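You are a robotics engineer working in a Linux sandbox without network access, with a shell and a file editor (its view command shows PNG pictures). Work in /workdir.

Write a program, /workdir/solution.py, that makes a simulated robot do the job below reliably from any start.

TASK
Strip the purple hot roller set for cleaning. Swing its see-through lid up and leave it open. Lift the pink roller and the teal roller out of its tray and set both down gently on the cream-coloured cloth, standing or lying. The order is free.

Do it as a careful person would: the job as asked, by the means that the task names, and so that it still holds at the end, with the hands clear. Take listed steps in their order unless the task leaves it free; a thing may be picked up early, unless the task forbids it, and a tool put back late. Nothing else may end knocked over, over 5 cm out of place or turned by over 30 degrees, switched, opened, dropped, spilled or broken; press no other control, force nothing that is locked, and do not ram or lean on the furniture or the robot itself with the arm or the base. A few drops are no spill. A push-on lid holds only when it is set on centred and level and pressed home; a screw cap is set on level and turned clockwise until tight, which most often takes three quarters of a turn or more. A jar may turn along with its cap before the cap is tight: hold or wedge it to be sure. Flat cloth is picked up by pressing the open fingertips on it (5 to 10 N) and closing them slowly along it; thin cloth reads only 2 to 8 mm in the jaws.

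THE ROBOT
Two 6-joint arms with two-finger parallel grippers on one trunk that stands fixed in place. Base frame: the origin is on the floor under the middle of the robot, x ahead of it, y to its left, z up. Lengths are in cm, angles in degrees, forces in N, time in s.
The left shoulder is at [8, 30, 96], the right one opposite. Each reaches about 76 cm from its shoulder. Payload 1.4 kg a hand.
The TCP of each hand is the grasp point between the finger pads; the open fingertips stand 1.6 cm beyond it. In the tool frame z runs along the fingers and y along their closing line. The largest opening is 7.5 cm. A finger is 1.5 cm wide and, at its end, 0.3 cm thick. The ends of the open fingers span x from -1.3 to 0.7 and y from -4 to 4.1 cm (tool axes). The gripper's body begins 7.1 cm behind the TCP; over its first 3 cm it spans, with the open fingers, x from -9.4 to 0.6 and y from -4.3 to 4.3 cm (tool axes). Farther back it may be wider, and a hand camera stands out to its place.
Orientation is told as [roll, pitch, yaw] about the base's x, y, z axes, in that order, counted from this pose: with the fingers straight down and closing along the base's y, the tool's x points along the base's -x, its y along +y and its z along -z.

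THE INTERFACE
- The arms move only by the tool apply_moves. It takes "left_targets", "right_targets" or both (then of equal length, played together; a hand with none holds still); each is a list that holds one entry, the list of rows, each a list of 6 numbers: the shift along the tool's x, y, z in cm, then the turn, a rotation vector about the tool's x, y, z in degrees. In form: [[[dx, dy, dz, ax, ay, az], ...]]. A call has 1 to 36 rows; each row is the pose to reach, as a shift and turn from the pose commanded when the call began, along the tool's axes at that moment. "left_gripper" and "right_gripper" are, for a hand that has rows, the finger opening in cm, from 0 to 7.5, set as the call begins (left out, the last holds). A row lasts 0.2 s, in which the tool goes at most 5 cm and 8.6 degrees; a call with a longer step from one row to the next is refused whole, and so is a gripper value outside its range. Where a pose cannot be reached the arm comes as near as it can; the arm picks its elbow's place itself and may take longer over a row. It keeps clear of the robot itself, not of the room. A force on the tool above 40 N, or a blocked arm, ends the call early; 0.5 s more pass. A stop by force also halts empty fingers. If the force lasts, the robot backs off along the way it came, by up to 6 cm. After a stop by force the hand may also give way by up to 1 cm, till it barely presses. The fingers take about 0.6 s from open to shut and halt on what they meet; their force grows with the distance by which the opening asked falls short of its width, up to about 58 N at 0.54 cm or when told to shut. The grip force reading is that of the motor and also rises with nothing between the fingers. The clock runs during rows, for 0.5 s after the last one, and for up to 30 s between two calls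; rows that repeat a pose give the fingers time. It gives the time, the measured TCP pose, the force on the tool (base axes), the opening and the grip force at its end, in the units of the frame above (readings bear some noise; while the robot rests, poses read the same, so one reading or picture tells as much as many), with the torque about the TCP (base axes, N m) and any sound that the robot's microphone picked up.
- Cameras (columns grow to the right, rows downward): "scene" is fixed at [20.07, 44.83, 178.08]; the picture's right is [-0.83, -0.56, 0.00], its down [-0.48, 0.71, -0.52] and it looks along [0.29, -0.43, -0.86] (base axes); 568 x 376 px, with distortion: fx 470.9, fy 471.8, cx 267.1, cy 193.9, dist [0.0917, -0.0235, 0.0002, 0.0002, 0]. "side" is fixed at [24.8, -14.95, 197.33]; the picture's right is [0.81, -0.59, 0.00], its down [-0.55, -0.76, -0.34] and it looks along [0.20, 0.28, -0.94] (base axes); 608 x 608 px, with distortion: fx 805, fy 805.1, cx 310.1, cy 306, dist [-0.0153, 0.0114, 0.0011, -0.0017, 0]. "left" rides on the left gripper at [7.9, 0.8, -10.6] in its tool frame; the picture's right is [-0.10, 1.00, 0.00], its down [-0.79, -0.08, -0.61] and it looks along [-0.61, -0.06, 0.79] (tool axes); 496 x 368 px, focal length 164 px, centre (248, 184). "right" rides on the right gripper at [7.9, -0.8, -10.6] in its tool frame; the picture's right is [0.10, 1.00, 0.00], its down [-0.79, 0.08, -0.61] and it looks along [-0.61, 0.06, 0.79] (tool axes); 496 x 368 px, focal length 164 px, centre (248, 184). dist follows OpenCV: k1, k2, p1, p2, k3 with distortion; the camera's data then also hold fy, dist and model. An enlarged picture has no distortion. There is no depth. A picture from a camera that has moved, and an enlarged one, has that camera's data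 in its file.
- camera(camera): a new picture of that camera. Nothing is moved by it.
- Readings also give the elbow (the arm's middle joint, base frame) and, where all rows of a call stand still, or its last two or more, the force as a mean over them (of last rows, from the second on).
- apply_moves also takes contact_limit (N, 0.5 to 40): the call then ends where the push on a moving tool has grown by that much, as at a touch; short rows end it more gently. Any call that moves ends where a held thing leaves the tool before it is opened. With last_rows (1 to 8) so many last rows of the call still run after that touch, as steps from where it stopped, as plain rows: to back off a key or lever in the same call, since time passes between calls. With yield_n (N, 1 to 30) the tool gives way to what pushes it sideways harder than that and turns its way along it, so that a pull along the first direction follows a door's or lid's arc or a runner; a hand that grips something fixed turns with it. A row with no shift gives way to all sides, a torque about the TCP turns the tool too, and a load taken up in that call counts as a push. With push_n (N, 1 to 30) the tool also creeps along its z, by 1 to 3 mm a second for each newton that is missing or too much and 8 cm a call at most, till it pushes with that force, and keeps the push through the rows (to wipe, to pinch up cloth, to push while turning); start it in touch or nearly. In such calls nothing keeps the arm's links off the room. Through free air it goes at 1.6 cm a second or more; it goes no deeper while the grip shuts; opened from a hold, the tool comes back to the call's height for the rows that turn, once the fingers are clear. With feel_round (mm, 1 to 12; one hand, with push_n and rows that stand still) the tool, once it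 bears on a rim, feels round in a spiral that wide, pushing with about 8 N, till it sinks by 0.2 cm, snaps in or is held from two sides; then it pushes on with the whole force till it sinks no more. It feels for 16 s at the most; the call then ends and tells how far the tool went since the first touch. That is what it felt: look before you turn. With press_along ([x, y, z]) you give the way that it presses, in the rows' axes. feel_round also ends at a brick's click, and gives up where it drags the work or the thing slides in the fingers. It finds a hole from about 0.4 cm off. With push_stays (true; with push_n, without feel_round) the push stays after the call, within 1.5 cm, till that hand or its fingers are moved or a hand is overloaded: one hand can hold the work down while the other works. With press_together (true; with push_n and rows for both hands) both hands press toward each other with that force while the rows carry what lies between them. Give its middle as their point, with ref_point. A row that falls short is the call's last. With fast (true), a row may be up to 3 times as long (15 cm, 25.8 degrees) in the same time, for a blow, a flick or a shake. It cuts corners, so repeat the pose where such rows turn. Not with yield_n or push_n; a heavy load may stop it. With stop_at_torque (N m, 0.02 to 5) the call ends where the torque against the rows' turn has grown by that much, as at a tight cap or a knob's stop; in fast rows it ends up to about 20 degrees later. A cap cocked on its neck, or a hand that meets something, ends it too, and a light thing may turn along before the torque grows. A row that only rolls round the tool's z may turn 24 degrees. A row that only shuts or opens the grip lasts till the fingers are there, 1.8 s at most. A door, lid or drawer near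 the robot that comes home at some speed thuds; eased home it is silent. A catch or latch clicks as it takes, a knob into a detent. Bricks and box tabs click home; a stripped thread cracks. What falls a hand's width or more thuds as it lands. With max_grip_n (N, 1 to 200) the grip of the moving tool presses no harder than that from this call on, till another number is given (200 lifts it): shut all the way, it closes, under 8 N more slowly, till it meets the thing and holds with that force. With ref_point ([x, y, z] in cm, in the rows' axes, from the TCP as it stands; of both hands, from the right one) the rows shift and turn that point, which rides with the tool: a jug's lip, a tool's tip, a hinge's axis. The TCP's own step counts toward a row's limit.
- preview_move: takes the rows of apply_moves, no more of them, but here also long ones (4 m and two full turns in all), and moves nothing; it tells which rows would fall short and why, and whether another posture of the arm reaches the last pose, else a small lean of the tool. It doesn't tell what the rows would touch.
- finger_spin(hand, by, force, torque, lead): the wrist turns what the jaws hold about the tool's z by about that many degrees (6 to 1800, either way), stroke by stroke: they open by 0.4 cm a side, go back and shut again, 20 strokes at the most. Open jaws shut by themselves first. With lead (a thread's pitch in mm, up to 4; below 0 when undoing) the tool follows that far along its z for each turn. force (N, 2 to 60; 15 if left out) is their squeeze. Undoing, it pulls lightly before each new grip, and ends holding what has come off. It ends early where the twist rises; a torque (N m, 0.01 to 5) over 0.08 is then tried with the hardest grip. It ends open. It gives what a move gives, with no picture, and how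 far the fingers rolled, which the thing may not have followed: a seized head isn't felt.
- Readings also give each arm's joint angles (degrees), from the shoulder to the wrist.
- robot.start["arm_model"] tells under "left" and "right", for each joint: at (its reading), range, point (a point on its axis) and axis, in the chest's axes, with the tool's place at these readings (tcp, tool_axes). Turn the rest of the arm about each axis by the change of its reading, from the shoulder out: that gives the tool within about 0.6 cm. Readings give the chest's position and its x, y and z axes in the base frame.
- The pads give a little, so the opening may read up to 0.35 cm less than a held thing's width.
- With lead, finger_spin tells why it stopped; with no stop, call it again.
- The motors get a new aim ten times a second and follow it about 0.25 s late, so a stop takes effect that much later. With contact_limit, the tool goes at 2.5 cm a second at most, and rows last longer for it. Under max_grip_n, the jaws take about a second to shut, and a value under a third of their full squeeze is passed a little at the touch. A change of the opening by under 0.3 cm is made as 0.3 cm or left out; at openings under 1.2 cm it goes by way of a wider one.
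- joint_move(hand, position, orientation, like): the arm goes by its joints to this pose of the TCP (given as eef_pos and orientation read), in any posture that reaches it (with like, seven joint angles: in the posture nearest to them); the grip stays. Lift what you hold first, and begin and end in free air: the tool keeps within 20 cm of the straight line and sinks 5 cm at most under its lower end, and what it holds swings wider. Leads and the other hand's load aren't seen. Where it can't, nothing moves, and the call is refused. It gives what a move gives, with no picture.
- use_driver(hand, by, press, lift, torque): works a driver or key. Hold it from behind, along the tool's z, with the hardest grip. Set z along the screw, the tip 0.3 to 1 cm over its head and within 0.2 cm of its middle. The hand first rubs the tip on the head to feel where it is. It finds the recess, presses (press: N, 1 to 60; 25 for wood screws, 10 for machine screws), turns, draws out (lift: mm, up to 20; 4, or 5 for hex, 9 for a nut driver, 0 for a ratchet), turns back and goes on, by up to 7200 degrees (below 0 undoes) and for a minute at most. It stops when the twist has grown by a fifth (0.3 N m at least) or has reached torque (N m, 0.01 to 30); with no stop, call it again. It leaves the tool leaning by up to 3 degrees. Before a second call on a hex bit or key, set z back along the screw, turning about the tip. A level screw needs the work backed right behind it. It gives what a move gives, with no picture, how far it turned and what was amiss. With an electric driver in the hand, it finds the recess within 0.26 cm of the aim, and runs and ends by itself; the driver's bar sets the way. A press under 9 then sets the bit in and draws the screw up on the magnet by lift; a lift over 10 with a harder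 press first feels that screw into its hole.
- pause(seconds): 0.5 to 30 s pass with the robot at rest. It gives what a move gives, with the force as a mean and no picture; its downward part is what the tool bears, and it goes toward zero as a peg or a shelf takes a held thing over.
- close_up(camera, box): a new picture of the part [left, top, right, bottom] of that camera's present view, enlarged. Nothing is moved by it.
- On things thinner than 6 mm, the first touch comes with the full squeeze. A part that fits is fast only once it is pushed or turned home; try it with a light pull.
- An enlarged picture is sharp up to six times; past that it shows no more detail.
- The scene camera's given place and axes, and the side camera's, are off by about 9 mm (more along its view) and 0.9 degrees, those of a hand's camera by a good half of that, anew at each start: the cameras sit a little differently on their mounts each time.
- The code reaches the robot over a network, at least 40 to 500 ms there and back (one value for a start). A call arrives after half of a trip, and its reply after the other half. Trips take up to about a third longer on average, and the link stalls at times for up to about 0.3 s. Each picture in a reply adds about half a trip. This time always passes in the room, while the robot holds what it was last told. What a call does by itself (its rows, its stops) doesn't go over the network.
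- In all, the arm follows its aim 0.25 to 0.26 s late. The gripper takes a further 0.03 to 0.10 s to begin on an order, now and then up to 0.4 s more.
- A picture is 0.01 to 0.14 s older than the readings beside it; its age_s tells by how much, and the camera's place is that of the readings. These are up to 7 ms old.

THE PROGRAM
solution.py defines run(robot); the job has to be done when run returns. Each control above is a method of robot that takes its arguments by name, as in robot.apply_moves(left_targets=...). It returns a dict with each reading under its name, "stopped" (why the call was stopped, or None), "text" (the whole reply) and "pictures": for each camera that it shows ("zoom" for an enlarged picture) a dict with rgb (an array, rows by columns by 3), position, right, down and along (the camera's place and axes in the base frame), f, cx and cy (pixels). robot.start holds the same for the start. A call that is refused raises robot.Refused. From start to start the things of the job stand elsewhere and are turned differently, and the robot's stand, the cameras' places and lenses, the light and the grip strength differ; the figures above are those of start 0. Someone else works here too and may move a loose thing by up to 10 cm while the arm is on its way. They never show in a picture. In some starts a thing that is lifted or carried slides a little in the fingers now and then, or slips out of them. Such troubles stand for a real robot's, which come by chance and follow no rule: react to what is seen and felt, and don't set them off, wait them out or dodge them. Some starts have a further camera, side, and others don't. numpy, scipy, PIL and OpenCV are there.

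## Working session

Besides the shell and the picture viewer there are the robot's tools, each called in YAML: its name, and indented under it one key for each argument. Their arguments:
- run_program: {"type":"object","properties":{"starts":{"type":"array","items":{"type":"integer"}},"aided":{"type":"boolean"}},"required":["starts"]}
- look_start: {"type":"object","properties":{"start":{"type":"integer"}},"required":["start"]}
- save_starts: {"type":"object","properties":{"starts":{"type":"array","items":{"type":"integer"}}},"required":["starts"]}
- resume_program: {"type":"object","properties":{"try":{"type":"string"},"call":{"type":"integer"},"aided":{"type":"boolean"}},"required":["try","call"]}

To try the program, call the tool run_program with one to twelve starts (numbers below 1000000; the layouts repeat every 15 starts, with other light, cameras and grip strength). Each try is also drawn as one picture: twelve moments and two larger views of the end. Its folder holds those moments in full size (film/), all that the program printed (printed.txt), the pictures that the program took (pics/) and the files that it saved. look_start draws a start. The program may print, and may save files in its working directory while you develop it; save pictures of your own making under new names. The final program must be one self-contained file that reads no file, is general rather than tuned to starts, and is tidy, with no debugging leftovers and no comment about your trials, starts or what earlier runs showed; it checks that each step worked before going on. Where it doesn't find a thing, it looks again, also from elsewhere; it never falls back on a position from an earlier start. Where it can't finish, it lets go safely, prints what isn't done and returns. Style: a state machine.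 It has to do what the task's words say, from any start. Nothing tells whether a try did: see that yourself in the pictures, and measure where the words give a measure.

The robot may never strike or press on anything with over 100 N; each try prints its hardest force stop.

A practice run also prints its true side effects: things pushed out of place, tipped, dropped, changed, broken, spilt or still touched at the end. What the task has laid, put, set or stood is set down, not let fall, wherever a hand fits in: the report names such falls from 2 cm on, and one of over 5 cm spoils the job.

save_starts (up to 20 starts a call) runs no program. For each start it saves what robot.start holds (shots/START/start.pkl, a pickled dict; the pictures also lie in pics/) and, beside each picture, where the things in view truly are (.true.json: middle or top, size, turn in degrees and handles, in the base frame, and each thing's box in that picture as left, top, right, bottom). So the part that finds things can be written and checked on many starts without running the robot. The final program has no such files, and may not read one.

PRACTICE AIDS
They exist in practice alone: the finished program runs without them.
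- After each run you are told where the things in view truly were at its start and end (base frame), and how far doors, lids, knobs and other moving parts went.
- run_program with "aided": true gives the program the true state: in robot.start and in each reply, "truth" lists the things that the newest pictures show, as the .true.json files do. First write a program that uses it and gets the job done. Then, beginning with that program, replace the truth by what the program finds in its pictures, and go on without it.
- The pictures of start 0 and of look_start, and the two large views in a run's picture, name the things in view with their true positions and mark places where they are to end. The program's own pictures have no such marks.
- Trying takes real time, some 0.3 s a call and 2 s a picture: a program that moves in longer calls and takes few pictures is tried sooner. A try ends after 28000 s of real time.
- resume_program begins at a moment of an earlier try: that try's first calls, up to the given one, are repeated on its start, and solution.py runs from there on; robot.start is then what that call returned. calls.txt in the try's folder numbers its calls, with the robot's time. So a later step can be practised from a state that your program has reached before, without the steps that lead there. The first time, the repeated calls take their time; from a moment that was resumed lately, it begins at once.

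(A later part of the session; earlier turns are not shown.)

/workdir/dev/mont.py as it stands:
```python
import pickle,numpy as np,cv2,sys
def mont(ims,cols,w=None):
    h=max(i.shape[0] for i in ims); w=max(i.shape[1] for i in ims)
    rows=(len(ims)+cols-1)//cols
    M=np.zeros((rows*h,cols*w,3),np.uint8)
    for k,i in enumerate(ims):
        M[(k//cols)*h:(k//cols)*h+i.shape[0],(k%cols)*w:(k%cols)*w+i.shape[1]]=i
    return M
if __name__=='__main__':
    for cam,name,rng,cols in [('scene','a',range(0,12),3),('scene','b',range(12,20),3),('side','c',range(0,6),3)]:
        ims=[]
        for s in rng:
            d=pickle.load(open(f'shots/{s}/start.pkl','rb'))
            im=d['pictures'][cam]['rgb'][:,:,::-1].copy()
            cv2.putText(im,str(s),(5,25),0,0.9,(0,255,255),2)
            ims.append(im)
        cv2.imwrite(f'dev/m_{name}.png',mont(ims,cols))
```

```bash
cd /workdir && cat src/a_geom.py src/b_view.py src/c_case.py; cat dev/tail.py dev/build.py
```

```text
import enum
import itertools

import cv2
import numpy as np
from scipy import ndimage
from scipy.spatial.transform import Rotation

UP = np.array([0.0, 0.0, 1.0])


# ---------------------------------------------------------------- geometry

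def unit(v):
    v = np.asarray(v, float)
    return v / (np.linalg.norm(v, axis=-1, keepdims=True) + 1e-12)


def turn(rotvec_deg):
    return cv2.Rodrigues(np.radians(np.asarray(rotvec_deg, float)))[0]


def rotvec(matrix):
    return Rotation.from_matrix(matrix).as_rotvec(degrees=True)


def tool_axes(roll, pitch, yaw):
    return Rotation.from_euler("xyz", [roll, pitch, yaw], degrees=True).as_matrix() @ np.diag([-1.0, 1.0, -1.0])


def heading(v):
    return float(np.degrees(np.arctan2(v[1], v[0])))


def box_points(lo, hi, radius=0.0):
    """Points whose convex hull is a box with rounded edges."""
    signs = np.array(list(itertools.product((-1, 1), repeat=3)), float)
    lo, hi = np.array(lo, float), np.array(hi, float)
    core = (lo + hi) / 2 + signs * ((hi - lo) / 2 - radius)
    if not radius:
        return core
    ways = unit([w for w in itertools.product((0, 1), repeat=3) if any(w)])
    return (core[:, None] + radius * signs[:, None] * ways).reshape(-1, 3)


def box_distance(points, lo, hi):
    """Signed distance of points from an axis-aligned box."""
    d = np.maximum(np.array(lo) - points, points - np.array(hi))
    return np.linalg.norm(np.maximum(d, 0), axis=-1) + np.minimum(d.max(-1), 0)


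def ray_meets(starts, end, lo, hi):
    """Whether the lines from starts to end pass through an axis-aligned box."""
    way = end - starts + 1e-9
    a, b = (np.array(lo) - starts) / way, (np.array(hi) - starts) / way
    return np.maximum(np.minimum(a, b).max(-1), 0) < np.minimum(np.maximum(a, b).min(-1), 1)


class Pose:
    """A rigid placement: axes R (as columns) and origin p."""

    def __init__(self, p=(0, 0, 0), R=np.eye(3)):
        self.p, self.R = np.array(p, float), np.array(R, float)

    def __matmul__(self, other):
        return Pose(self.at(other.p), self.R @ other.R)

    def at(self, points):
        return np.asarray(points, float) @ self.R.T + self.p

    def local(self, points):
        return (np.asarray(points, float) - self.p) @ self.R

    def inverse(self):
        return Pose(-self.R.T @ self.p, self.R.T)

    def shifted(self, shift):
        return Pose(self.p + shift, self.R)

    def nudged(self, x, about=(0, 0, 0)):
        """Shifted by x[:3] and turned by x[3:6] about a local point, both in the outer axes."""
        R = turn(x[3:6]) @ self.R
        return Pose(self.at(about) + x[:3] - R @ np.asarray(about, float), R)

    def toward(self, other, share):
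        return Pose(self.p + share * (other.p - self.p), self.R @ turn(share * rotvec(self.R.T @ other.R)))


def climb(score, start, steps, rounds=4):
    """Pattern search for a maximum; the steps are halved in each round."""
    x, steps = np.array(start, float), np.array(steps, float)
    best = score(x)
    for _ in range(rounds):
        for _ in range(25):
            origin = x
            for i, sign in itertools.product(np.flatnonzero(steps), (1, -1)):
                trial = x.copy()
                trial[i] += sign * steps[i]
                value = score(trial)
                if value > best:
                    x, best = trial, value
            if x is origin:
                break
            value = score(2 * x - origin)
            if value > best:
                x, best = 2 * x - origin, value
        steps /= 2
    return x, best


# ---------------------------------------------------------------- pictures

class View:
    """A picture with its camera, its colour maps and the part that the robot hides."""

    def __init__(self, picture):
        u, _, vt = np.linalg.svd(np.column_stack([picture["right"], picture["down"], picture["along"]]))
        self.pose = Pose(picture["position"], u @ vt)
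        self.focal = np.array([picture["f"], picture.get("fy", picture["f"])], float)
        self.centre = np.array([picture["cx"], picture["cy"]], float) - 0.5
        self.dist = np.array(picture["dist"], float) if picture.get("dist") is not None else np.zeros(5)
        self.rgb = cv2.GaussianBlur(np.asarray(picture["rgb"], np.float32), (0, 0), 0.9)
        self.shape = self.rgb.shape[:2]
        r, g, b = np.moveaxis(self.rgb, -1, 0)
        self.light = (r + g + b) / 3
        self.warmth = (r - b) / (r + g + b + 30)
        self.magenta = (r + b - 2 * g) / (r + g + b + 30)
        self.magenta -= np.clip(np.percentile(self.magenta, 25) + 0.005, -0.04, 0.025)
        self.reference = np.median(self.warmth) - 0.06, 0.7 * np.median(self.light)
        self.hidden = np.zeros(self.shape, bool)

    def project(self, points):
        c = self.pose.local(points)
        xy = np.clip(c[..., :2] / np.maximum(c[..., 2:], 0.3), -20, 20)
        if self.dist.any():
            k1, k2, p1, p2, k3 = self.dist
            x, y = xy[..., 0], xy[..., 1]
            r2 = np.minimum(x * x + y * y, 1.0)
            k = 1 + r2 * (k1 + r2 * (k2 + r2 * k3))
            xy = np.stack([x * k + 2 * p1 * x * y + p2 * (r2 + 2 * x * x),
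                           y * k + 2 * p2 * x * y + p1 * (r2 + 2 * y * y)], -1)
        return xy * self.focal + self.centre

    def rays(self, pixels):
        xy = (np.asarray(pixels, float).reshape(-1, 2) - self.centre) / self.focal
        if self.dist.any():
            xy = cv2.undistortPoints(xy[:, None], np.eye(3), self.dist)[:, 0]
        return unit(np.c_[xy, np.ones(len(xy))] @ self.pose.R.T).reshape(np.shape(pixels)[:-1] + (3,))

    def at_height(self, pixels, z):
        rays = self.rays(pixels)
        return self.pose.p + rays * (z - self.pose.p[2]) / np.minimum(rays[..., 2:], -1e-3)

    def pixels_per_cm(self, point):
        return self.focal[0] / max(self.pose.local(point)[2], 1.0)

    def sample(self, image, pixels, outside=0.0):
        uv = np.asarray(pixels, float)
        return ndimage.map_coordinates(image, [uv[..., 1], uv[..., 0]], float, order=1, cval=outside)

    def silhouette(self, solids, shrink=1):
        """Mask of convex solids, each given by its points."""
        mask = np.zeros((self.shape[0] // shrink, self.shape[1] // shrink), np.uint8)
        for points in solids:
            points = points[self.pose.local(points)[:, 2] > 1.0]
            if len(points) > 2:
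                corners = np.round(((self.project(points) + 0.5) / shrink - 0.5) * 8).astype(np.int32)
                cv2.fillConvexPoly(mask, cv2.convexHull(corners), 1, cv2.LINE_8, 3)
        return mask

    def coverage(self, likeness, shrink):
        """A score of solids: the likeness (-1 to 1) summed over their visible silhouette."""
        size = (self.shape[1] // shrink, self.shape[0] // shrink)
        small = cv2.resize((likeness * ~self.hidden).astype(np.float32)[:size[1] * shrink, :size[0] * shrink],
                           size, interpolation=cv2.INTER_AREA)
        return lambda solids: float((small * self.silhouette(solids, shrink)).sum()) * shrink ** 2


def fit_edges(view, channel, outline, spread, reaches, contrast, blocked=None):
    """Fit a model's outline to the edges where channel falls outward.

    outline(x) gives points, outward normals and a mask of those to use; spread is the prior's
    deviation of each parameter. Returns x and which points met an edge or could have.
    """
    spread = np.array(spread, float)
    x = np.zeros(len(spread))
    blocked = view.hidden if blocked is None else blocked | view.hidden
    for reach in reaches:
        points, normals, usable = outline(x)
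        uv = view.project(points)
        out = unit(view.project(points + 0.05 * normals) - uv)
        offsets = np.arange(-reach - 2.0, reach + 2.1, 0.5)
        lines = uv[:, None] + offsets[:, None] * out[:, None]
        side = out[:, None, ::-1] * [1, -1]
        profile = np.mean([view.sample(channel, lines + k * side) for k in (-1.5, 0, 1.5)], 0)
        clear = view.sample(blocked, lines, 1.0) < 0.01
        clear = clear[:, :-8] & clear[:, 4:-4] & clear[:, 8:]
        fall = (profile[:, 1:-7] - profile[:, 7:-1]) * clear
        offsets = offsets[4:-4]
        peak = np.argmax(fall * np.exp(-0.5 * (offsets / (reach + 1.0)) ** 2), 1)
        near = np.abs(offsets - offsets[peak, None]) <= 1.5
        strength = fall[np.arange(len(peak)), peak]
        mass = np.maximum(fall - 0.6 * strength[:, None], 0) * near + 1e-9
        gap = (mass * offsets).sum(1) / mass.sum(1)
        usable = usable & clear[:, len(offsets) // 2]
        trust = usable * np.clip(strength / contrast - 0.4, 0, 1)
        slope = np.column_stack([((view.project(outline(x + 0.01 * s)[0]) - uv) * out).sum(1) / 0.01
                                 for s in np.diag(spread)])
        step = np.zeros(len(x))
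        for width in (reach, reach / 2, max(reach / 4, 1.0), max(reach / 4, 1.0)):
            weight = trust / (1 + ((gap - slope @ step) / width) ** 2) ** 2 / 2
            normal = slope.T @ (slope * weight[:, None]) + np.eye(len(x))
            step = np.linalg.solve(normal, slope.T @ (gap * weight) - x / spread)
        x = x + step * spread
    met = (trust > 0.3) & (np.abs(gap - slope @ step) < 2.0)
    return x, met, usable


def blobs(mask, least):
    """Pixel coordinates of each connected part of a mask, largest first."""
    count, labels, stats, _ = cv2.connectedComponentsWithStats(mask.astype(np.uint8))
    order = sorted(range(1, count), key=lambda i: -stats[i, cv2.CC_STAT_AREA])
    return [np.argwhere(labels == i)[:, ::-1] for i in order if stats[i, cv2.CC_STAT_AREA] >= least]


# ---------------------------------------------------------------- the roller set

# Its own frame: origin on the counter under its middle, x toward the hinge, z up.
BODY = ((-7.0, -11.0, 0.7), (7.0, 11.0, 6.1), 1.0)
LID = ((-6.5, -10.5, 5.7), (6.5, 10.5, 12.85), 0.5)
TAB = ((-8.3, -2.5, 6.6), (-6.5, 2.5, 7.2), 0.25)
TRAY = ((-6.1, -10.1, 6.1), (6.1, 10.1, 8.5))
WALLS = (((-6.1, -10.1, 6.1), (-5.8, 10.1, 8.5)), ((5.8, -10.1, 6.1), (6.1, 10.1, 8.5)),
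         ((-6.1, -10.1, 6.1), (6.1, -9.8, 8.5)), ((-6.1, 9.8, 6.1), (6.1, 10.1, 8.5)))
LID_WALLS = (((-6.5, -10.5, 6.1), (-6.2, 10.5, 12.9)), ((6.2, -10.5, 6.1), (6.5, 10.5, 12.9)),
             ((-6.5, -10.5, 6.1), (6.5, -10.2, 12.9)), ((-6.5, 10.2, 6.1), (6.5, 10.5, 12.9)),
             ((-6.5, -10.5, 12.5), (6.5, 10.5, 12.9)))
SWITCH = ((-8.8, -7.6, 1.0), (-7.0, -5.4, 5.4))
PLATE = ((-7.7, 1.0), (-5.45, 5.4))
LETTERING = ((0.05, 2.68), (6.0, 3.67))
HINGE = np.array([6.7, 0.0, 6.2])
LID_STOP = 95.0
BLUR_SHIFT = 0.85


def box_edges(lo, hi, radius, spacing=0.6):
    """Samples along the edges of a rounded box: axis point, direction, the two faces' normals, radius."""
    lo, hi, rows = np.array(lo) + radius, np.array(hi) - radius, []
    for i, j, k in ((0, 1, 2), (1, 2, 0), (2, 0, 1)):
        count = max(1, int((hi[i] - lo[i]) / spacing))
        for t, sj, sk in itertools.product((np.arange(count) + 0.5) / count, (-1, 1), (-1, 1)):
            point = np.where([(axis == j and sj > 0) or (axis == k and sk > 0) for axis in range(3)], hi, lo)
            point[i] += t * (hi[i] - lo[i])
            rows.append(np.r_[point, np.eye(3)[i], sj * np.eye(3)[j], sk * np.eye(3)[k], radius])
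    return np.array(rows)


def mark_edges(lo, hi, spacing=0.3):
    """Samples round a pale rectangle on the set's front, with normals that point into it."""
    rows = []
    for i in (0, 1):
        count = int((hi[i] - lo[i]) / spacing)
        for t, (level, sign) in itertools.product((np.arange(count) + 0.5) / count, ((lo, 1), (hi, -1))):
            point = np.r_[BODY[0][0], level]
            point[1 + i] = lo[i] + t * (hi[i] - lo[i])
            rows.append(np.r_[point, np.eye(3)[1 + i], np.tile(sign * np.eye(3)[2 - i], 2), 0.0])
    return np.array(rows)


def edge_outline(edges, pose, eye):
    """Where these edges form the outline for an eye: points, outward normals and a mask."""
    point, way, a, b = edges[:, :12].reshape(-1, 4, 3).transpose(1, 0, 2)
    normal = unit(np.cross(way, point - pose.local(eye)))
    normal *= np.sign((normal * (a + b)).sum(1))[:, None]
    shown = np.minimum((normal * a).sum(1), (normal * b).sum(1)) >= 0
    return pose.at(point + edges[:, 12:] * normal), normal @ pose.R.T, shown


class Case:
    """The roller set: where it stands and how far its lid is open."""

    body_points, lid_points, tray_points = box_points(*BODY), box_points(*LID), box_points(*TRAY)
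    body_edges, lid_edges, tab_edges = box_edges(*BODY), box_edges(*LID), box_edges(*TAB, 0.15)
    front_edges = np.vstack([mark_edges(*PLATE), mark_edges(*LETTERING)])

    def __init__(self, pose, angle):
        self.pose, self.angle, self.quality = pose, float(angle), 0.0
        swing = turn([0, angle, 0])
        self.lid = pose @ Pose(HINGE - swing @ HINGE, swing)

    @property
    def yaw(self):
        return heading(self.pose.R[:, 1]) - 90

    def nudged(self, x):
        return Case(self.pose.nudged(x, (-4, 0, 5)), self.angle + x[6])

    def solids(self):
        return [self.pose.at(self.body_points), self.lid.at(self.lid_points)]

    def outline(self, eye):
        parts = [edge_outline(self.body_edges, self.pose, eye), edge_outline(self.lid_edges, self.lid, eye),
                 edge_outline(self.tab_edges, self.lid, eye), edge_outline(self.front_edges, self.pose, eye)]
        return [np.concatenate(column) for column in zip(*parts)]

    def hides(self, eye, points):
        """Whether the set stands between an eye and points."""
        return np.any([ray_meets(frame.local(points), frame.local(eye), *box[:2]) for frame, box in
                       [(self.lid, LID), (self.pose, BODY)] + [(self.pose, wall) for wall in WALLS]], 0)

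    def distance(self, points):
        here, at_lid = self.pose.local(points), self.lid.local(points)
        return np.min([box_distance(here, *box[:2]) for box in (BODY, SWITCH) + WALLS]
                      + [box_distance(at_lid, *box[:2]) for box in LID_WALLS + (TAB,)], 0)

    def in_tray(self, points):
        return box_distance(self.pose.local(points)[..., :2], TRAY[0][:2], TRAY[1][:2]) < 0


def purple(view):
    return np.clip((view.magenta - 0.055) / 0.03, -1, 1)


def purple_pixels(view):
    patches = blobs((purple(view) > 0) & ~view.hidden, 150)
    return np.vstack([patch for patch in patches if len(patch) > 0.1 * len(patches[0])]) if patches else None


def refine_case(view, case, spread):
    """Fit the set's edges; returns the set and the share of its edges that were met."""
    eye, scale = view.pose.p, view.pixels_per_cm(case.pose.at((-4, 0, 5)))
    part = np.repeat(range(4), [len(e) for e in (Case.body_edges, Case.lid_edges, Case.tab_edges, Case.front_edges)])
    facing = unit(case.pose.local(eye) - (-7, 0, 3))[0] < -0.5 and scale > 6
    body = view.silhouette([case.pose.at(np.vstack([Case.body_points, Case.tray_points]))])
    lid = view.silhouette([case.lid.at(Case.lid_points), case.pose.at(Case.tray_points)])
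    points, normals, shown = case.outline(eye)
    beyond = view.project(points + 0.7 * normals)[None]
    shown &= np.choose(part, [view.sample(lid, beyond)[0] < 0.5, view.sample(body, beyond)[0] < 0.5,
                              facing, facing])

    def outline(x):
        points, normals, _ = case.nudged(x).outline(eye)
        return points - normals * BLUR_SHIFT / scale, normals, shown

    reaches = [max(3.0, np.round(scale * cm)) for cm in (0.7, 0.5, 0.3, 0.2, 0.2)]
    x, met, usable = fit_edges(view, view.magenta, outline, spread, reaches, 0.04)
    return case.nudged(x), met.sum() / max(usable.sum(), 60)


def match_case(view, guesses, spread, least=0.5):
    """Slide guesses of the set onto the purple in a picture and fit the best one's edges.

    spread tells how far its place, axes and lid angle may be off. Returns None unless the least
    share of its edges is met.
    """
    seen = purple_pixels(view)
    if seen is None or not guesses:
        return None
    cover, spread, ray = view.coverage(purple(view), 2), np.array(spread, float), view.rays(seen.mean(0))
    steep = ray[2] < -0.5
    ways = np.eye(7)
    ways[:3, 2] = ray / ray[2] if steep else UP
    steps = np.minimum(spread / 2, [1, 1, 4 if steep else 1, 3, 3, 8, 10]) * (spread > 0.5)

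    def slide(guess, onto_purple):
        middle = np.mean([solid.mean(0) for solid in guess.solids()], 0)
        on_ray = view.at_height(seen.mean(0), middle[2]) if steep else \
            view.pose.p + ray * np.linalg.norm(middle - view.pose.p)
        start = np.r_[(on_ray - middle) * onto_purple, 0, 0, 0, 0]

        def score(x):
            x = start + ways @ x
            return cover(guess.nudged(x).solids()) / len(seen) - 0.002 * np.sum((x / spread) ** 2)

        best, value = climb(score, np.zeros(7), steps)
        return value, guess.nudged(start + ways @ best)

    slid = [slide(guess, onto_purple) for guess in guesses for onto_purple in (False, True)]
    case, share = refine_case(view, max(slid, key=lambda found: found[0])[1], spread)
    case.quality = share
    note('fit', view, case, share, cover(case.solids()) / len(seen))  #DEV
    return case if share > least and cover(case.solids()) > 0.3 * len(seen) else None


def first_guesses(view):
    """Shut sets that face the robot, as far from the camera as the size of the purple suggests."""
    seen = purple_pixels(view)
    if seen is None:
        return []
    ray = view.rays(seen.mean(0))
    area = np.abs(ray) @ [22 * 12, 14 * 12, 22 * 14]
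    middle = view.pose.p + ray * view.focal[0] * np.sqrt(0.9 * area / len(seen))
    return [Case(Pose(middle - 6.5 * UP, turn(yaw * UP)), 0) for yaw in (-40, 0, 40)]




# ---- development wrapper
import pickle, traceback
np.set_printoptions(precision=2, suppress=True, linewidth=220)
LOG, NOTES = [], []
class Rec:
    def __init__(s, robot):
        s.r = robot; s.start = robot.start; s.Refused = robot.Refused; LOG.append(('start', {}, robot.start))
    def __getattr__(s, n):
        f = getattr(s.r, n)
        def g(**k):
            r = f(**k); LOG.append((n, k, r)); return r
        return g
def rpy_of(R): return Rotation.from_matrix(R @ np.diag([-1., 1, -1])).as_euler('xyz', degrees=True)
def show(a):
    if isinstance(a, Arm):
        return '%s p%s o%s lag%s w%.2f F%s' % (a.side[0], a.pose.p, np.round(rpy_of(a.pose.R)), a.read.p - a.aim.p, a.opening, np.round(a.reading[a.side + '_wrist_force']))
    if isinstance(a, Case): return 'case%s yaw%.1f lid%.1f' % (a.pose.p, a.yaw, a.angle)
    if isinstance(a, Pose): return 'pose%s o%s' % (a.p, np.round(rpy_of(a.R)))
    if isinstance(a, Roller): return '%s%s ax%s' % (a.colour, a.middle, a.axis)
    if isinstance(a, View): return 'view'
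    if isinstance(a, float): return '%.2f' % a
    return str(a)
def note(tag, *args):
    line = '%d %s %s' % (len(LOG) - 1, tag, ' '.join(show(a) for a in args))
    if tag == 'register': line += ' drift%s bend%s' % (args[0].drift, np.round(rotvec(args[0].bend), 1))
    NOTES.append(line)
    if tag == 'fit': FITS.append((len(LOG) - 1, args[0].pose.p, args[0].pose.R, args[1].pose.p, args[1].pose.R, args[1].angle, args[2]))
    if tag.startswith('!'): print(line)
FITS = []
real_run = run
def run(robot):
    try: real_run(Rec(robot))
    except Exception: print(traceback.format_exc()[-900:])
    finally:
        pickle.dump(LOG, open('log.pkl', 'wb')); pickle.dump(FITS, open('fits.pkl', 'wb')); open('notes.txt', 'w').write('\n'.join(NOTES) + '\n')
import glob,sys
s=''.join(open(f).read() for f in sorted(glob.glob('/workdir/src/*.py')))
if 'final' in sys.argv: s=''.join(l for l in s.splitlines(True) if '#DEV' not in l)
else: s+=open('/workdir/dev/tail.py').read()
compile(s,'solution.py','exec'); open('/workdir/solution.py','w').write(s)
```

```bash
cd /workdir && cat src/e_things.py; cat dev/common.py
```

```text
# ---------------------------------------------------------------- rollers and cloth

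ROLLER_RADIUS, ROLLER_LENGTH = 1.55, 6.0
ROLLER_SHIFT = 0.8
CLOTH_SIDE = 26


def ramp(value, width):
    return np.clip(value / width, -1, 1)


def balance(view, case):
    """Measure warmth and shade from the set's own purple, which takes the light's cast out of a picture."""
    body = (view.silhouette(case.solids()[:1]) > 0) & (view.magenta > 0.12) & ~view.hidden
    if body.sum() > 100:
        view.reference = np.median(view.warmth[body]), np.median(view.light[body])
    return view


def roller_likeness(view, colour):
    warmth, shade = view.warmth - view.reference[0], np.log((view.light + 10) / (view.reference[1] + 10))
    if colour == "teal":
        return np.minimum(ramp(-0.09 - view.magenta, 0.06), ramp(-0.13 - warmth, 0.06))
    return np.minimum(ramp(view.magenta - 0.075, 0.04), ramp(warmth + 0.25 * view.magenta + 0.04 * shade - 0.065, 0.025))


class Roller:
    def __init__(self, colour, middle, axis):
        self.colour, self.middle, self.axis = colour, np.array(middle, float), unit(axis)

    @property
    def standing(self):
        return abs(self.axis[2]) > 0.7

    def carried(self, pose):
        return Roller(self.colour, pose.at(self.middle), pose.R @ self.axis)

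    def points(self):
        a = unit(np.cross(self.axis, (0.6, 0.8, 0.1)))
        angles = np.linspace(0, 2 * np.pi, 12, endpoint=False)[:, None]
        ring = ROLLER_RADIUS * (np.cos(angles) * a + np.sin(angles) * np.cross(self.axis, a))
        return np.vstack([self.middle + ring + t * self.axis for t in np.linspace(-3, 3, 5)])

    def distance(self, points):
        along = (points - self.middle) @ self.axis
        across = np.linalg.norm(points - self.middle - along[..., None] * self.axis, axis=-1)
        return box_distance(np.stack([along, across], -1), (-3, -9), (3, ROLLER_RADIUS))

    def outline(self, eye):
        """Points round its silhouette and their outward normals."""
        sight = unit(self.middle - eye)
        side = unit(np.cross(self.axis, sight))
        deep = np.cross(side, self.axis)
        points = [self.middle + t * self.axis + s * ROLLER_RADIUS * side
                  for s in (-1, 1) for t in np.linspace(-2.6, 2.6, 14)]
        normals = [s * side for s in (-1, 1) for _ in range(14)]
        for s, angle in itertools.product((-1, 1), np.radians(np.linspace(-50, 50, 7))):
            end = self.middle + 3 * s * self.axis
            far = np.sign(s * self.axis @ (eye - end)) or 1
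            points.append(end + ROLLER_RADIUS * (np.sin(angle) * side + far * np.cos(angle) * deep))
            normals.append(s * self.axis)
        return np.array(points), np.array(normals)


def roller_evidence(view, likeness, case, middles, axes, other):
    """For rollers at these places: how well the picture agrees (-1 to 1), and how much of each it shows."""
    eye = view.pose.p
    sight = unit(middles - eye)
    side = unit(np.cross(axes, sight))
    long = np.cross(sight, side)
    foreshortened = np.abs((axes * sight).sum(1))[:, None]
    half = 3 * np.sqrt(1 - foreshortened ** 2) + ROLLER_RADIUS * foreshortened
    t, s = np.array(list(itertools.product((-0.9, -0.45, 0, 0.45, 0.9), (-1.2, 0, 1.2)))).T
    inside = middles[:, None] + (3 * t)[:, None] * axes[:, None] + s[:, None] * side[:, None]
    t, s = np.array(list(itertools.product((-0.7, 0, 0.7), (-2.1, 2.1))) + [(-1.2, 0), (1.2, 0)]).T
    outside = middles[:, None] + (half * t)[..., None] * long[:, None] + s[:, None] * side[:, None]
    covered = view.hidden.astype(np.float32)
    uv = view.project(inside)
    shown = (view.sample(covered, uv, 1.0) < 0.5) & ~case.hides(eye, inside)
    if other is not None:
        behind = np.linalg.norm(middles - eye, axis=1) > np.linalg.norm(other.middle - eye)
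        shown &= ~(behind[:, None] & (view.sample(view.silhouette([other.points()]), uv) > 0.5))
    around = np.maximum(view.sample(likeness, view.project(outside), -1.0), 0).mean(1)
    return (view.sample(likeness, uv) * shown).mean(1) - 1.5 * around * shown.mean(1), shown.mean(1)


def find_roller(colour, views, case, other=None):
    """Search tray and counter for the place, standing or lying, that the pictures agree on best.

    Returns how well they agree (0 to 1) and the roller.
    """
    likeness = [roller_likeness(view, colour) for view in views]

    def resting(x, y, way):
        """Middles and axes; way is the heading of a lying roller, or NaN for a standing one."""
        standing, way = np.isnan(way), np.radians(np.nan_to_num(way))
        level = np.where(box_distance(np.c_[x, y], TRAY[0][:2], TRAY[1][:2]) < 0, TRAY[0][2], 0.2)
        axes = np.where(standing[:, None], UP, np.c_[np.cos(way), np.sin(way), 0 * way])
        return case.pose.at(np.c_[x, y, level + np.where(standing, 3, ROLLER_RADIUS)]), axes

    def score(x, y, way):
        middles, axes = resting(x, y, way)
        agree, shown = np.sum([roller_evidence(v, like, case, middles, axes, other)
                               for v, like in zip(views, likeness)], 0)
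        free = case.distance(middles) > 1.0
        return np.where(free, agree / (shown + 0.3), -1) - 0.05 * ~np.isnan(way)

    x, y = np.mgrid[-30:12:0.7, -55:45:0.7].reshape(2, -1)
    spots = resting(x, y, 0 * x)[0]
    hint = np.any([view.sample(like, view.project(spots + rise * UP), -1.0) > 0.2
                   for view, like in zip(views, likeness) for rise in (0, 3)], 0)
    found = []
    for way in [np.nan, 0, 30, 60, 90, 120, 150] if hint.any() else []:
        first = np.argmax(score(x[hint], y[hint], np.full(hint.sum(), way)))
        place, value = climb(lambda q: score(*q[:, None])[0], (x[hint][first], y[hint][first], way),
                             (0.4, 0.4, 0 if np.isnan(way) else 10), 3)
        found.append((value, Roller(colour, *np.squeeze(resting(*place[:, None])))))
    value, roller = max(found, key=lambda pair: pair[0], default=(0, None))
    note('roller', colour, float(value), roller, np.array([f[0] for f in found]))  #DEV
    return value, roller


def refine_roller(view, roller, case, spread, other=None):
    """Fit a roller's edges in a near picture; returns it and the share of edges met (None if hidden)."""
    eye, scale = view.pose.p, view.pixels_per_cm(roller.middle)
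    channel = -view.magenta if roller.colour == "teal" else view.magenta + view.warmth
    blocked = None
    if other is not None and np.linalg.norm(other.middle - eye) < np.linalg.norm(roller.middle - eye):
        blocked = view.silhouette([other.points()]) > 0
    points, _ = roller.outline(eye)
    shown = ~case.hides(eye, points - 0.3 * UP)

    def moved(x):
        return Roller(roller.colour, roller.middle + x[:3], turn(x[3:6]) @ roller.axis)

    def outline(x):
        points, normals = moved(x).outline(eye)
        return points + normals * (x[6] - ROLLER_SHIFT / scale), normals, shown

    reaches = [max(3.0, np.round(scale * cm)) for cm in (0.9, 0.5, 0.3, 0.2)]
    x, met, usable = fit_edges(view, channel, outline, [*spread, 0.04], reaches, 0.05, blocked)
    return moved(x), met.sum() / usable.sum() if usable.sum() >= 8 else None


def cloth_evidence(view, case, places):
    """For places on the counter: cream (1), something else (-1) or not seen (0)."""
    ring = np.array([p for p in itertools.product(range(-18, 12, 2), range(-20, 21, 2), [0])
                     if 3 < box_distance(np.array(p), *BODY[:2]) < 11])

    def sampled(points):
        uv = view.project(points)
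        shown = (view.sample(view.hidden.astype(np.float32), uv, 1.0) < 0.5) & ~case.hides(view.pose.p, points)
        return shown, [view.sample(image, uv) for image in (view.warmth, view.magenta, view.light)]

    shown, colours = sampled(case.pose.at(ring))
    if shown.sum() < 20:
        return np.zeros(places.shape[:-1])
    wood = shown & (colours[0] >= np.median(colours[0][shown]))
    bare = [np.median(colour[wood]) for colour in colours]
    shown, (warmth, magenta, light) = sampled(places)
    shown = shown * np.clip((unit(view.pose.p - places)[..., 2] - 0.15) / 0.2, 0, 1)
    return shown * np.min([ramp(bare[0] - 0.045 - warmth, 0.02), ramp(warmth - bare[0] + 0.14, 0.02),
                           ramp(0.04 - np.abs(magenta - bare[1]), 0.015), ramp(light / bare[2] - 0.6, 0.3)], 0)


def find_cloth(views, case):
    """The pose of the cream square that lies on the counter; None if it is not seen."""
    x, y = np.mgrid[-45:35, -75:65]
    places = case.pose.at(np.stack([x, y, 0 * x], -1))
    evidence = np.sum([cloth_evidence(view, case, places) for view in views], 0)
    evidence = np.clip(evidence, -1, 1).astype(np.float32)
    offsets = np.stack(np.mgrid[-24:25, -24:25], -1)
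    best = (0, None, None)
    for yaw in range(-45, 45, 3):
        depth = -box_distance(offsets @ turn(yaw * UP)[:2, :2], [-CLOTH_SIDE / 2] * 2, [CLOTH_SIDE / 2] * 2)
        inner, border = depth > 0.5, (depth < -0.5) & (depth > -4)
        score = cv2.filter2D(evidence, -1, inner / inner.sum() - 0.5 * border / border.sum(),
                             borderType=cv2.BORDER_CONSTANT)
        if score.max() > best[0]:
            best = (score.max(), np.unravel_index(np.argmax(score), score.shape), yaw)
    value, middle, yaw = best
    note('cloth', float(value), places[middle] if middle else None, yaw, None)  #DEV
    return Pose(places[middle], turn((case.yaw + yaw) * UP)) if value > 0.75 else None


import glob,pickle,sys,time
import numpy as np
np.set_printoptions(precision=2,suppress=True,linewidth=220)
sys.path.insert(0,'/workdir/dev')
from mont import mont
exec(''.join(open(f).read() for f in sorted(glob.glob('/workdir/src/*.py'))),globals())
def read_pose(r,h='left'): return Pose(r[h+'_eef_pos'],tool_axes(*r[h+'_orientation']))
def true_case(log):
    for t,k,r in log:
        for x in r.get('truth',[]):
            if x['name']=='hot roller lid': return Case(Pose(np.array(x['pivot'])-HINGE),0)
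def draw(view,pts,col,im=None,sc=1):
    if im is None: im=cv2.resize(np.clip(view.rgb[:,:,::-1],0,255).astype(np.uint8),None,fx=sc,fy=sc,interpolation=cv2.INTER_CUBIC)
    for u,v in (view.project(pts)+0.5)*sc-0.5:
        if abs(u)<5000 and abs(v)<5000: cv2.circle(im,(int(round(u)),int(round(v))),1,col,-1)
    return im
last={}
def note(t,*a): last[t]=a
def things(log,n=None):
    T={}
    for t,k,r in log[:None if n is None else n+1]:
        tr=r.get('truth',[]); rl=[x for x in tr if x['name']=='hair roller']
        for x in tr: T[x['name']]=x
        if len(rl)==2: T['rollers']=rl
    return T
RUNS=['runs/008_start1']+[f'runs/009_start{s}' for s in (3,7,8,14,20,27,39)]
def open_views(run):
    log=pickle.load(open(run+'/log.pkl','rb')); F=[f for f in pickle.load(open(run+'/fits.pkl','rb')) if f[5]>45]; T=things(log); tc=true_case(log); oc=Case(tc.pose,T['hot roller lid']['now'])
    H=[];X=[]
    for n,vp,vR,cp,cR,a,sh in F:
        v=View(log[n][2]['pictures']['zoom']); side=log[n][1]['camera']; st=log[0][2]
        w=[r[side+'_width'] for t,k,r in log[:n] if side+'_width' in r][-1]
        m=fit_mount(v,read_pose(st,side).inverse()@View(st['pictures'][side]).pose,w); v.pose=m; v.hidden=v.silhouette(hand_solids(w))>0
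        v.pose=Pose(vp,vR); c,sh=refine_case(v,Case(Pose(cp,cR),a),[1.2]*3+[2]*3+[5]); v.pose=tc.pose@c.pose.inverse()@v.pose; H.append(balance(v,oc))
    for n in range(len(log)-1,0,-1):
        t,k,r=log[n]
        if t=='camera' and k['camera'] in('scene','side') and n>12:
            v=View(r['pictures'][k['camera']]); c=match_case(v,[oc],[4,4,.5,.5,.5,3,8],0.45)
            if c: v.pose=tc.pose@c.pose.inverse()@v.pose; X.append(balance(v,oc))
    return H,X[::-1],oc,T
```

run_program:
  starts: [1]
  aided: true

```text
start 1: the program ran to its end; ended at 151 s after 83 calls; force stops 0; side effects: hotroller on the floor; hotroller was dropped, not set down; picture: runs/010_start1/film.png
truly, at the start (base frame, cm): hot roller lid middle [57.9, 11.0, 100.7], turned to -0.0 degrees (shut 0.0, open 95.0); hair roller middle [57.7, 12.8, 99.1], turned -73.0 degrees; cotton handkerchief middle [48.7, -17.7, 90.1], its own corners [[62.9, -31.5, 90.1], [62.7, -5.5, 90.2], [36.2, -5.0, 90.1], [36.4, -31.0, 90.5]], 100% lying open; hair roller middle [59.1, 6.8, 99.1], turned -112.0 degrees; blue washcloth middle [51.8, 40.1, 90.3], its own corners [[66.2, 30.2, 90.3], [62.1, 53.7, 90.3], [38.2, 49.8, 90.3], [42.4, 26.2, 90.4]], 100% lying open; hot roller set power switch middle [50.1, 4.5, 92.8], turned to -24.0 degrees (shut -24.0, open 24.0); hot roller set middle [58.0, 11.0, 94.2], turned -90.0 degrees; spin dryer power switch middle [60.1, 54.5, 110.6], turned to -24.0 degrees (shut -24.0, open 24.0); counter scale tare button middle [72.4, 26.5, 91.9], slid to -0.0 (shut 0.0, open 0.2)
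truly, at the end (base frame, cm): hot roller lid middle [68.9, 11.0, 103.2], turned to 87.5 degrees (shut 0.0, open 95.0); hair roller middle [28.9, 50.3, 1.5], turned 138.0 degrees; cotton handkerchief middle [48.7, -17.7, 90.1], its own corners [[62.8, -31.5, 90.1], [62.7, -5.5, 90.2], [36.2, -5.0, 90.1], [36.4, -31.0, 90.5]], 100% lying open; hair roller middle [59.1, 6.8, 99.1], turned -112.0 degrees; blue washcloth middle [51.8, 40.1, 90.3], its own corners [[66.2, 30.2, 90.3], [62.1, 53.7, 90.3], [38.2, 49.8, 90.3], [42.4, 26.2, 90.4]], 100% lying open; spin dryer power switch middle [60.1, 54.5, 110.6], turned to -24.0 degrees (shut -24.0, open 24.0); catch cup middle [45.0, 77.0, 94.3], turned 90.0 degrees
truly, parts that move: hot roller lid turns from 0 (shut) to 95 (open) degrees: -0 at the start, -0 to 89 on the way, 87.5 at the end; hot roller set power switch turns from -24 (shut) to 24 (open) degrees: -24 at the start, -24 to -24 on the way, -24 at the end; spin dryer power switch turns from -24 (shut) to 24 (open) degrees: -24 at the start, -24 to -24 on the way, -24 at the end; counter scale tare button slides from 0 (shut) to 2 (open) mm: -0 at the start, -0 to -0 on the way, -0 at the end; folding counter side top drawer slides from 0 (shut) to 360 (open) mm: 0 at the start, 0 to 0 on the way, 0 at the end; steam iron heat dial turns from 0 (shut) to 270 (open) degrees: 0 at the start, 0 to 0 on the way, 0 at the end; folding counter side second drawer slides from 0 (shut) to 360 (open) mm: 0 at the start, 0 to 0 on the way, 0 at the end
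SET_DOWN: the left arm stopped: out of reach
SET_DOWN: the left arm stopped: out of reach
SET_DOWN: the left arm stopped: out of reach
SET_DOWN: the left arm stopped: out of reach
SET_DOWN: the left arm stopped: out of reach
SET_DOWN: the left arm stopped: out of reach
SET_DOWN: the left arm stopped: out of reach
SET_DOWN: the left arm stopped: out of reach
SET_DOWN: the left arm stopped: out of reach
SET_DOWN: the left arm stopped: out of reach
SET_DOWN: the left arm stopped: out of reach
SET_DOWN: the left arm stopped: out of reach
SET_DOWN: the left arm stopped: out of reach
GIVE_UP: the left arm stopped: out of reach
Not done: the teal roller is not set down on the cloth; the pink roller is not set down on the cloth
```

```bash
cd /workdir && grep -v ' fit ' runs/010_start1/notes.txt | cut -c1-230 | head -110
```

```text
0 state FIND_SET
1 move l p[ 26.01  46.11 104.38] o[  0. -20.  38.] lag[ 0.    0.11 -0.05] w7.00 F[ 2. -1.  2.] 9 {'left_gripper': 7.0}
3 state OPEN_LID
3 route 1 8.16 2.00
4 move l p[ 37.24  11.02 103.56] o[ -1. -58.   1.] lag[-0.09  0.19 -0.07] w7.00 F[1. 1. 2.] 16 {'left_gripper': 7.0}
5 register l p[ 37.7   11.18 104.69] o[ -0. -57.   1.] lag[-0.09  0.19 -0.07] w7.00 F[1. 1. 2.] case[58.93 11.16 91.79] yaw0.9 lid0.1 drift[0.46 0.16 1.13] bend[-0.1  0.6  0.2]
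6 move l p[ 44.07  11.08 100.88] o[ -0. -58.   1.] lag[-0.27  0.15  0.03] w7.00 F[-3.  2.  0.] 5 {}
7 register l p[ 44.04  11.05 100.92] o[ -0. -58.   1.] lag[-0.27  0.15  0.03] w7.00 F[-3.  2.  0.] case[58.93 11.16 91.79] yaw0.9 lid0.0 drift[0.43 0.13 1.17] bend[0.6 0.4 0.4]
8 move l p[47.71 10.96 99.51] o[ -0. -58.   1.] lag[-0.33 -0.03 -0.13] w7.00 F[-2.  2. -1.] 6 {}
9 move l p[47.96 10.97 99.31] o[  0. -58.   0.] lag[-0.37 -0.05  0.  ] w7.00 F[-3.  1.  0.] 2 {}
10 register l p[47.99 10.95 99.31] o[  0. -58.   1.] lag[-0.37 -0.05  0.  ] w7.00 F[-3.  1.  0.] case[58.93 11.16 91.79] yaw0.9 lid0.0 drift[0.46 0.11 1.17] bend[ 0.3 -0.   0.2]
11 move l p[50.27 11.1  99.17] o[  1. -58.   0.] lag[-0.35  0.05 -0.14] w7.00 F[-5.  2. -2.] 4 {}
12 register l p[50.26 11.18 99.22] o[  0. -58.   1.] lag[-0.35  0.05 -0.14] w7.00 F[-5.  2. -2.] case[58.93 11.16 91.79] yaw0.9 lid0.0 drift[0.45 0.19 1.22] bend[ 0.3 -0.3  0.1]
12 pinch l p[50.26 11.18 99.22] o[  0. -58.   1.] lag[-0.35  0.05 -0.14] w7.00 F[-5.  2. -2.] pose[50.33 11.03 99.14] o[ -0. -58.   1.]
13 move l p[50.25 11.07 99.28] o[ -0. -58.   1.] lag[-0.36 -0.06 -0.08] w4.98 F[-4.  2.  0.] 10 {'left_gripper': 0.0, 'max_grip_n': 14}
14 move l p[ 51.78  11.13 105.03] o[  1. -58.  -0.] lag[-0.96  0.05 -1.5 ] w4.98 F[-5.  2. -5.] 10 {}
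14 arc l p[ 51.78  11.13 105.03] o[  1. -58.  -0.] lag[-0.96  0.05 -1.5 ] w4.98 F[-5.  2. -5.] [-12.95   0.07   6.59]
15 move l p[ 57.14  11.17 110.7 ] o[  2. -61.  -1.] lag[-1.03  0.01 -0.76] w4.98 F[-8.  4. -4.] 10 {}
15 arc l p[ 57.14  11.17 110.7 ] o[  2. -61.  -1.] lag[-1.03  0.01 -0.76] w4.98 F[-8.  4. -4.] [-7.57  0.03 12.31]
16 move l p[ 64.83  11.16 112.71] o[  0. -65.   1.] lag[-0.58 -0.1  -0.14] w4.99 F[-15.   5.  -9.] 10 {}
16 arc l p[ 64.83  11.16 112.71] o[  0. -65.   1.] lag[-0.58 -0.1  -0.14] w4.99 F[-15.   5.  -9.] [ 0.15 -0.09 14.39]
17 move l p[ 65.14  11.06 113.05] o[ -1. -66.   2.] lag[-0.27 -0.2   0.2 ] w6.98 F[ 2. -2.  2.] 4 {'left_gripper': 7.0}
18 move l p[ 59.37  11.07 113.35] o[  1. -65.  -1.] lag[ 0.19  0.1  -0.65] w6.98 F[ 7. -2.  3.] 6 {}
18 route 1 5.18 2.00
19 move l p[ 43.23  14.83 108.36] o[ -0. -45. -10.] lag[ 0.36 -0.09  0.07] w6.98 F[ 4. -2.  2.] 9 {'left_gripper': 7.0}
20 register l p[ 43.31  15.07 108.55] o[ -1. -44. -10.] lag[ 0.36 -0.09  0.07] w6.98 F[ 4. -2.  2.] case[58.93 11.16 91.79] yaw0.9 lid84.8 drift[0.53 0.43 1.41] bend[ 1.2  0.6 -0.2]
20 state SURVEY
20 route 1 10.55 2.00
21 move l p[ 26.48  46.32 105.79] o[  0. -20.  39.] lag[-0.06 -0.11 -0.05] w6.98 F[-2. -2. -3.] 16 {'left_gripper': 7.0}
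23 roller teal 0.27 teal[ 59.79   7.27 100.89] ax[0. 0. 1.] [ 0.27 -0.05 -0.05 -0.23 -0.39  0.12  0.11]
23 roller teal 0.28 teal[ 59.79   7.27 100.89] ax[0. 0. 1.] [ 0.28 -0.11 -0.33 -0.17 -0.17 -0.12 -0.05]
23 roller teal 0.39 teal[63.6   6.33 99.44] ax[1.   0.09 0.  ] [ 0.26  0.33  0.39 -0.05 -0.05 -0.05  0.39]
23 roller pink 0.59 pink[ 57.39  13.63 100.89] ax[0. 0. 1.] [ 0.59 -0.05 -0.05 -0.05  0.08  0.01  0.22]
23 cloth 1.37 [ 49.37 -17.99  91.79] -3 None
23 route 1 12.21 2.00
24 move l p[ 35.7   30.14 112.1 ] o[ -0. -39. -14.] lag[-0.31  0.14 -0.33] w6.98 F[-1.  1. -1.] 17 {'left_gripper': 7.0}
25 roller teal 0.26 teal[ 59.79   7.27 100.89] ax[0. 0. 1.] [ 0.26 -0.05 -0.05 -0.23 -0.36  0.17  0.16]
25 roller teal 0.28 teal[ 59.79   7.27 100.89] ax[0. 0. 1.] [ 0.28 -0.11 -0.33 -0.17 -0.17 -0.12 -0.05]
25 roller teal 0.39 teal[63.6   6.33 99.44] ax[1.   0.09 0.  ] [ 0.26  0.33  0.39 -0.05 -0.05 -0.05  0.39]
25 roller teal 0.44 teal[63.33  4.52 99.44] ax[-0.87  0.5   0.  ] [ 0.36  0.32 -0.05 -0.05 -0.05  0.39  0.44]
25 roller pink 0.66 pink[ 57.5   13.53 100.89] ax[0. 0. 1.] [ 0.66  0.05 -0.05 -0.05  0.03  0.19  0.29]
25 cloth 1.37 [ 49.37 -17.99  91.79] -3 None
25 plan 2.48 l p[ 35.7   30.14 112.1 ] o[ -0. -39. -14.] lag[-0.31  0.14 -0.33] w6.98 F[-1.  1. -1.] pink[ 57.5   13.53 100.89] ax[0. 0. 1.] pose[ 57.5   13.53 102.39] o[  0. -48. -18.] 5.50
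25 state PICK
25 route 1 5.80 2.00
26 move l p[ 50.84  15.67 108.82] o[ -1. -48. -18.] lag[-0.29  0.1  -0.09] w6.98 F[-3.  1. -1.] 10 {'left_gripper': 7.0}
27 register l p[ 50.96  15.84 108.69] o[ -2. -48. -17.] lag[-0.29  0.1  -0.09] w6.98 F[-3.  1. -1.] case[58.93 11.16 91.79] yaw0.9 lid86.9 drift[0.65 0.6  1.28] bend[ 1.7  0.5 -0.8]
27 sight pink [ 58.11  13.12 100.97] [ 0.62 -0.41  0.08] 0.97
27 other [63.37  4.78 99.45] [0.04 0.26 0.01] 0.88
28 move l p[ 54.55  14.34 105.89] o[ -1. -47. -17.] lag[-0.38  0.2  -0.09] w5.49 F[-5.  3. -2.] 6 {'left_gripper': 5.5}
29 move l p[ 55.01  14.13 106.01] o[ -0. -49. -17.] lag[-0.27  0.17  0.39] w5.49 F[-2.  2. -1.] 2 {}
30 move l p[ 55.07  14.08 105.67] o[  0. -48. -18.] lag[-0.14  0.11  0.52] w5.49 F[-2.  1.  0.] 2 {}
31 register l p[ 55.13  14.03 105.8 ] o[  1. -47. -18.] lag[-0.14  0.11  0.52] w5.49 F[-2.  1.  0.] case[58.93 11.16 91.79] yaw0.9 lid86.9 drift[0.71 0.55 1.41] bend[ 1.   1.5 -0.7]
31 sight pink [ 58.24  13.13 100.94] [ 0.13  0.01 -0.03] 0.97
31 other [63.19  4.96 99.43] [-0.18  0.18 -0.02] 0.69
32 move l p[ 55.19  13.82 104.2 ] o[ -0. -48. -18.] lag[-0.08 -0.25 -0.58] w5.49 F[ 5. -2.  1.] 2 {}
33 move l p[ 55.12  14.1  104.86] o[ -0. -48. -18.] lag[-0.03 -0.27 -1.04] w5.49 F[-1. -1. -3.] 3 {}
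34 move l p[ 57.82  13.24 102.91] o[ -0. -49. -18.] lag[-0.52 -0.11  0.02] w5.49 F[-4.  1. -2.] 7 {}
35 move l p[ 58.32  13.06 102.57] o[ -0. -49. -18.] lag[-0.4  -0.18  0.11] w5.49 F[-8.  2. -2.] 2 {}
36 register l p[ 58.25  12.9  102.5 ] o[ -0. -48. -18.] lag[-0.4  -0.18  0.11] w5.49 F[-8.  2. -2.] case[58.93 11.16 91.79] yaw0.9 lid83.5 drift[0.64 0.39 1.34] bend[ 1.1  1.7 -0.6]
36 sight pink [ 58.53  13.08 100.91] [ 0.28 -0.05 -0.03] 0.97
36 other [63.09  5.04 99.44] [-0.1   0.08  0.  ] 0.52
36 grasp l p[ 58.25  12.9  102.5 ] o[ -0. -48. -18.] lag[-0.4  -0.18  0.11] w5.49 F[-8.  2. -2.] pose[ 58.53  13.08 102.41] o[  0. -48. -18.]
37 move l p[ 58.36  12.89 102.54] o[ -0. -48. -18.] lag[-0.29 -0.19  0.15] w3.11 F[-4.  1.  1.] 10 {'left_gripper': 0.0, 'max_grip_n': 15}
38 move l p[ 58.23  12.92 107.17] o[ -0. -49. -18.] lag[-0.13  0.03  0.13] w3.11 F[-6.  2. -2.] 6 {}
38 state SET_DOWN
39 held l p[ 58.23  12.92 107.17] o[ -0. -49. -18.] lag[-0.13  0.03  0.13] w3.11 F[-6.  2. -2.] [1.15 0.   1.16] [-0.75 -0.   -0.66] -> [1.19 0.01 1.2 ] [-0.78 -0.04 -0.62] 0.85
39 spot -0.11 pose[ 46.48 -20.41  96.72] o[ -0. -51. -51.]
39 route 2 2.14 2.00
40 move l p[ 46.55 -20.23  98.7 ] o[  0. -50. -51.] lag[ 0.07  0.18 -1.03] w3.01 F[ 4. -6.  2.] 36 {}
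41 held l p[ 46.55 -20.23  98.7 ] o[  0. -50. -51.] lag[ 0.07  0.18 -1.03] w3.01 F[ 4. -6.  2.] [1.19 0.01 1.2 ] [-0.78 -0.04 -0.62] -> [ 1.21 -0.02  1.19] [-0.78 -0.01 -0.63] 0.78
43 cloth 0.85 [20.32 51.58 91.79] 3 None
43 spot -0.02 pose[17.74 48.61 96.69] o[ -0. -51.  58.]
43 route 1 1.99 1.88
44 move l p[29.35 20.7  99.58] o[  0. -50.  13.] lag[ 0.09 -0.38  0.09] w2.99 F[ 0. -3.  0.] 36 {}
45 move l p[24.95 31.72 99.8 ] o[ -0. -51.  31.] lag[  7.21 -16.9    0.11] w2.99 F[-0. -5.  3.] 25 {}
45 setback the left arm stopped: out of reach
45 state RECOVER
46 move l p[ 24.75  31.88 101.34] o[  0. -51.  31.] lag[-0.2   0.16 -0.96] w2.99 F[-2.  0. -3.] 3 {}
46 state SET_DOWN
47 held l p[ 24.75  31.88 101.34] o[  0. -51.  31.] lag[-0.2   0.16 -0.96] w2.99 F[-2.  0. -3.] [ 1.21 -0.02  1.19] [-0.78 -0.01 -0.63] -> [1.45 0.01 1.57] [-0.79  0.01 -0.61] 0.76
47 spot -0.08 pose[17.62 48.38 97.13] o[  0. -54.  58.]
47 route 1 2.50 2.00
48 move l p[ 23.73  33.93 101.15] o[  1. -51.  34.] lag[  6.11 -14.46   1.02] w2.99 F[ 0. -3.  1.] 17 {}
48 setback the left arm stopped: out of reach
48 state RECOVER
49 move l p[ 23.87  33.93 102.74] o[  1. -51.  34.] lag[ 0.14  0.   -0.91] w2.99 F[ 0.  0. -1.] 3 {}
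49 state SET_DOWN
50 held l p[ 23.87  33.93 102.74] o[  1. -51.  34.] lag[ 0.14  0.   -0.91] w2.99 F[ 0.  0. -1.] [1.45 0.01 1.57] [-0.79  0.01 -0.61] -> [1.44 0.04 1.62] [-0.8   0.03 -0.6 ] 0.75
50 spot -0.11 pose[17.63 48.33 97.16] o[  0. -54.  58.]
50 route 1 2.50 2.00
51 move l p[ 22.85  36.25 102.2 ] o[  1. -51.  37.] lag[  5.22 -12.08   2.03] w2.99 F[-0. -4.  3.] 15 {}
51 setback the left arm stopped: out of reach
51 state RECOVER
52 move l p[ 22.94  36.26 103.85] o[  1. -51.  37.] lag[ 0.09  0.01 -0.85] w2.98 F[-0.  1. -3.] 3 {}
52 state SET_DOWN
53 held l p[ 22.94  36.26 103.85] o[  1. -51.  37.] lag[ 0.09  0.01 -0.85] w2.98 F[-0.  1. -3.] [1.44 0.04 1.62] [-0.8   0.03 -0.6 ] -> [1.68 0.09 1.82] [-0.79 -0.02 -0.61] 0.67
53 spot -0.08 pose[17.73 48.39 97.49] o[ -0. -51.  58.]
53 route 1 2.50 2.00
54 move l p[ 21.88  38.72 103.  ] o[  1. -51.  41.] lag[ 4.15 -9.67  2.51] w2.98 F[ 1. -3.  3.] 13 {}
54 setback the left arm stopped: out of reach
54 state RECOVER
55 move l p[ 21.89  38.78 104.63] o[  1. -51.  42.] lag[ 0.01  0.06 -0.87] w2.98 F[-0. -2. -4.] 3 {}
55 state SET_DOWN
56 held l p[ 21.89  38.78 104.63] o[  1. -51.  42.] lag[ 0.01  0.06 -0.87] w2.98 F[-0. -2. -4.] [1.68 0.09 1.82] [-0.79 -0.02 -0.61] -> [1.67 0.04 1.83] [-0.79  0.01 -0.62] 0.84
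56 spot -0.05 pose[17.67 48.4  97.46] o[ -0. -51.  58.]
56 route 1 2.50 2.00
57 move l p[ 20.48  41.75 103.19] o[  0. -51.  47.] lag[ 2.8  -6.66  2.73] w2.98 F[ 2. -2.  2.] 11 {}
57 setback the left arm stopped: out of reach
57 state RECOVER
```

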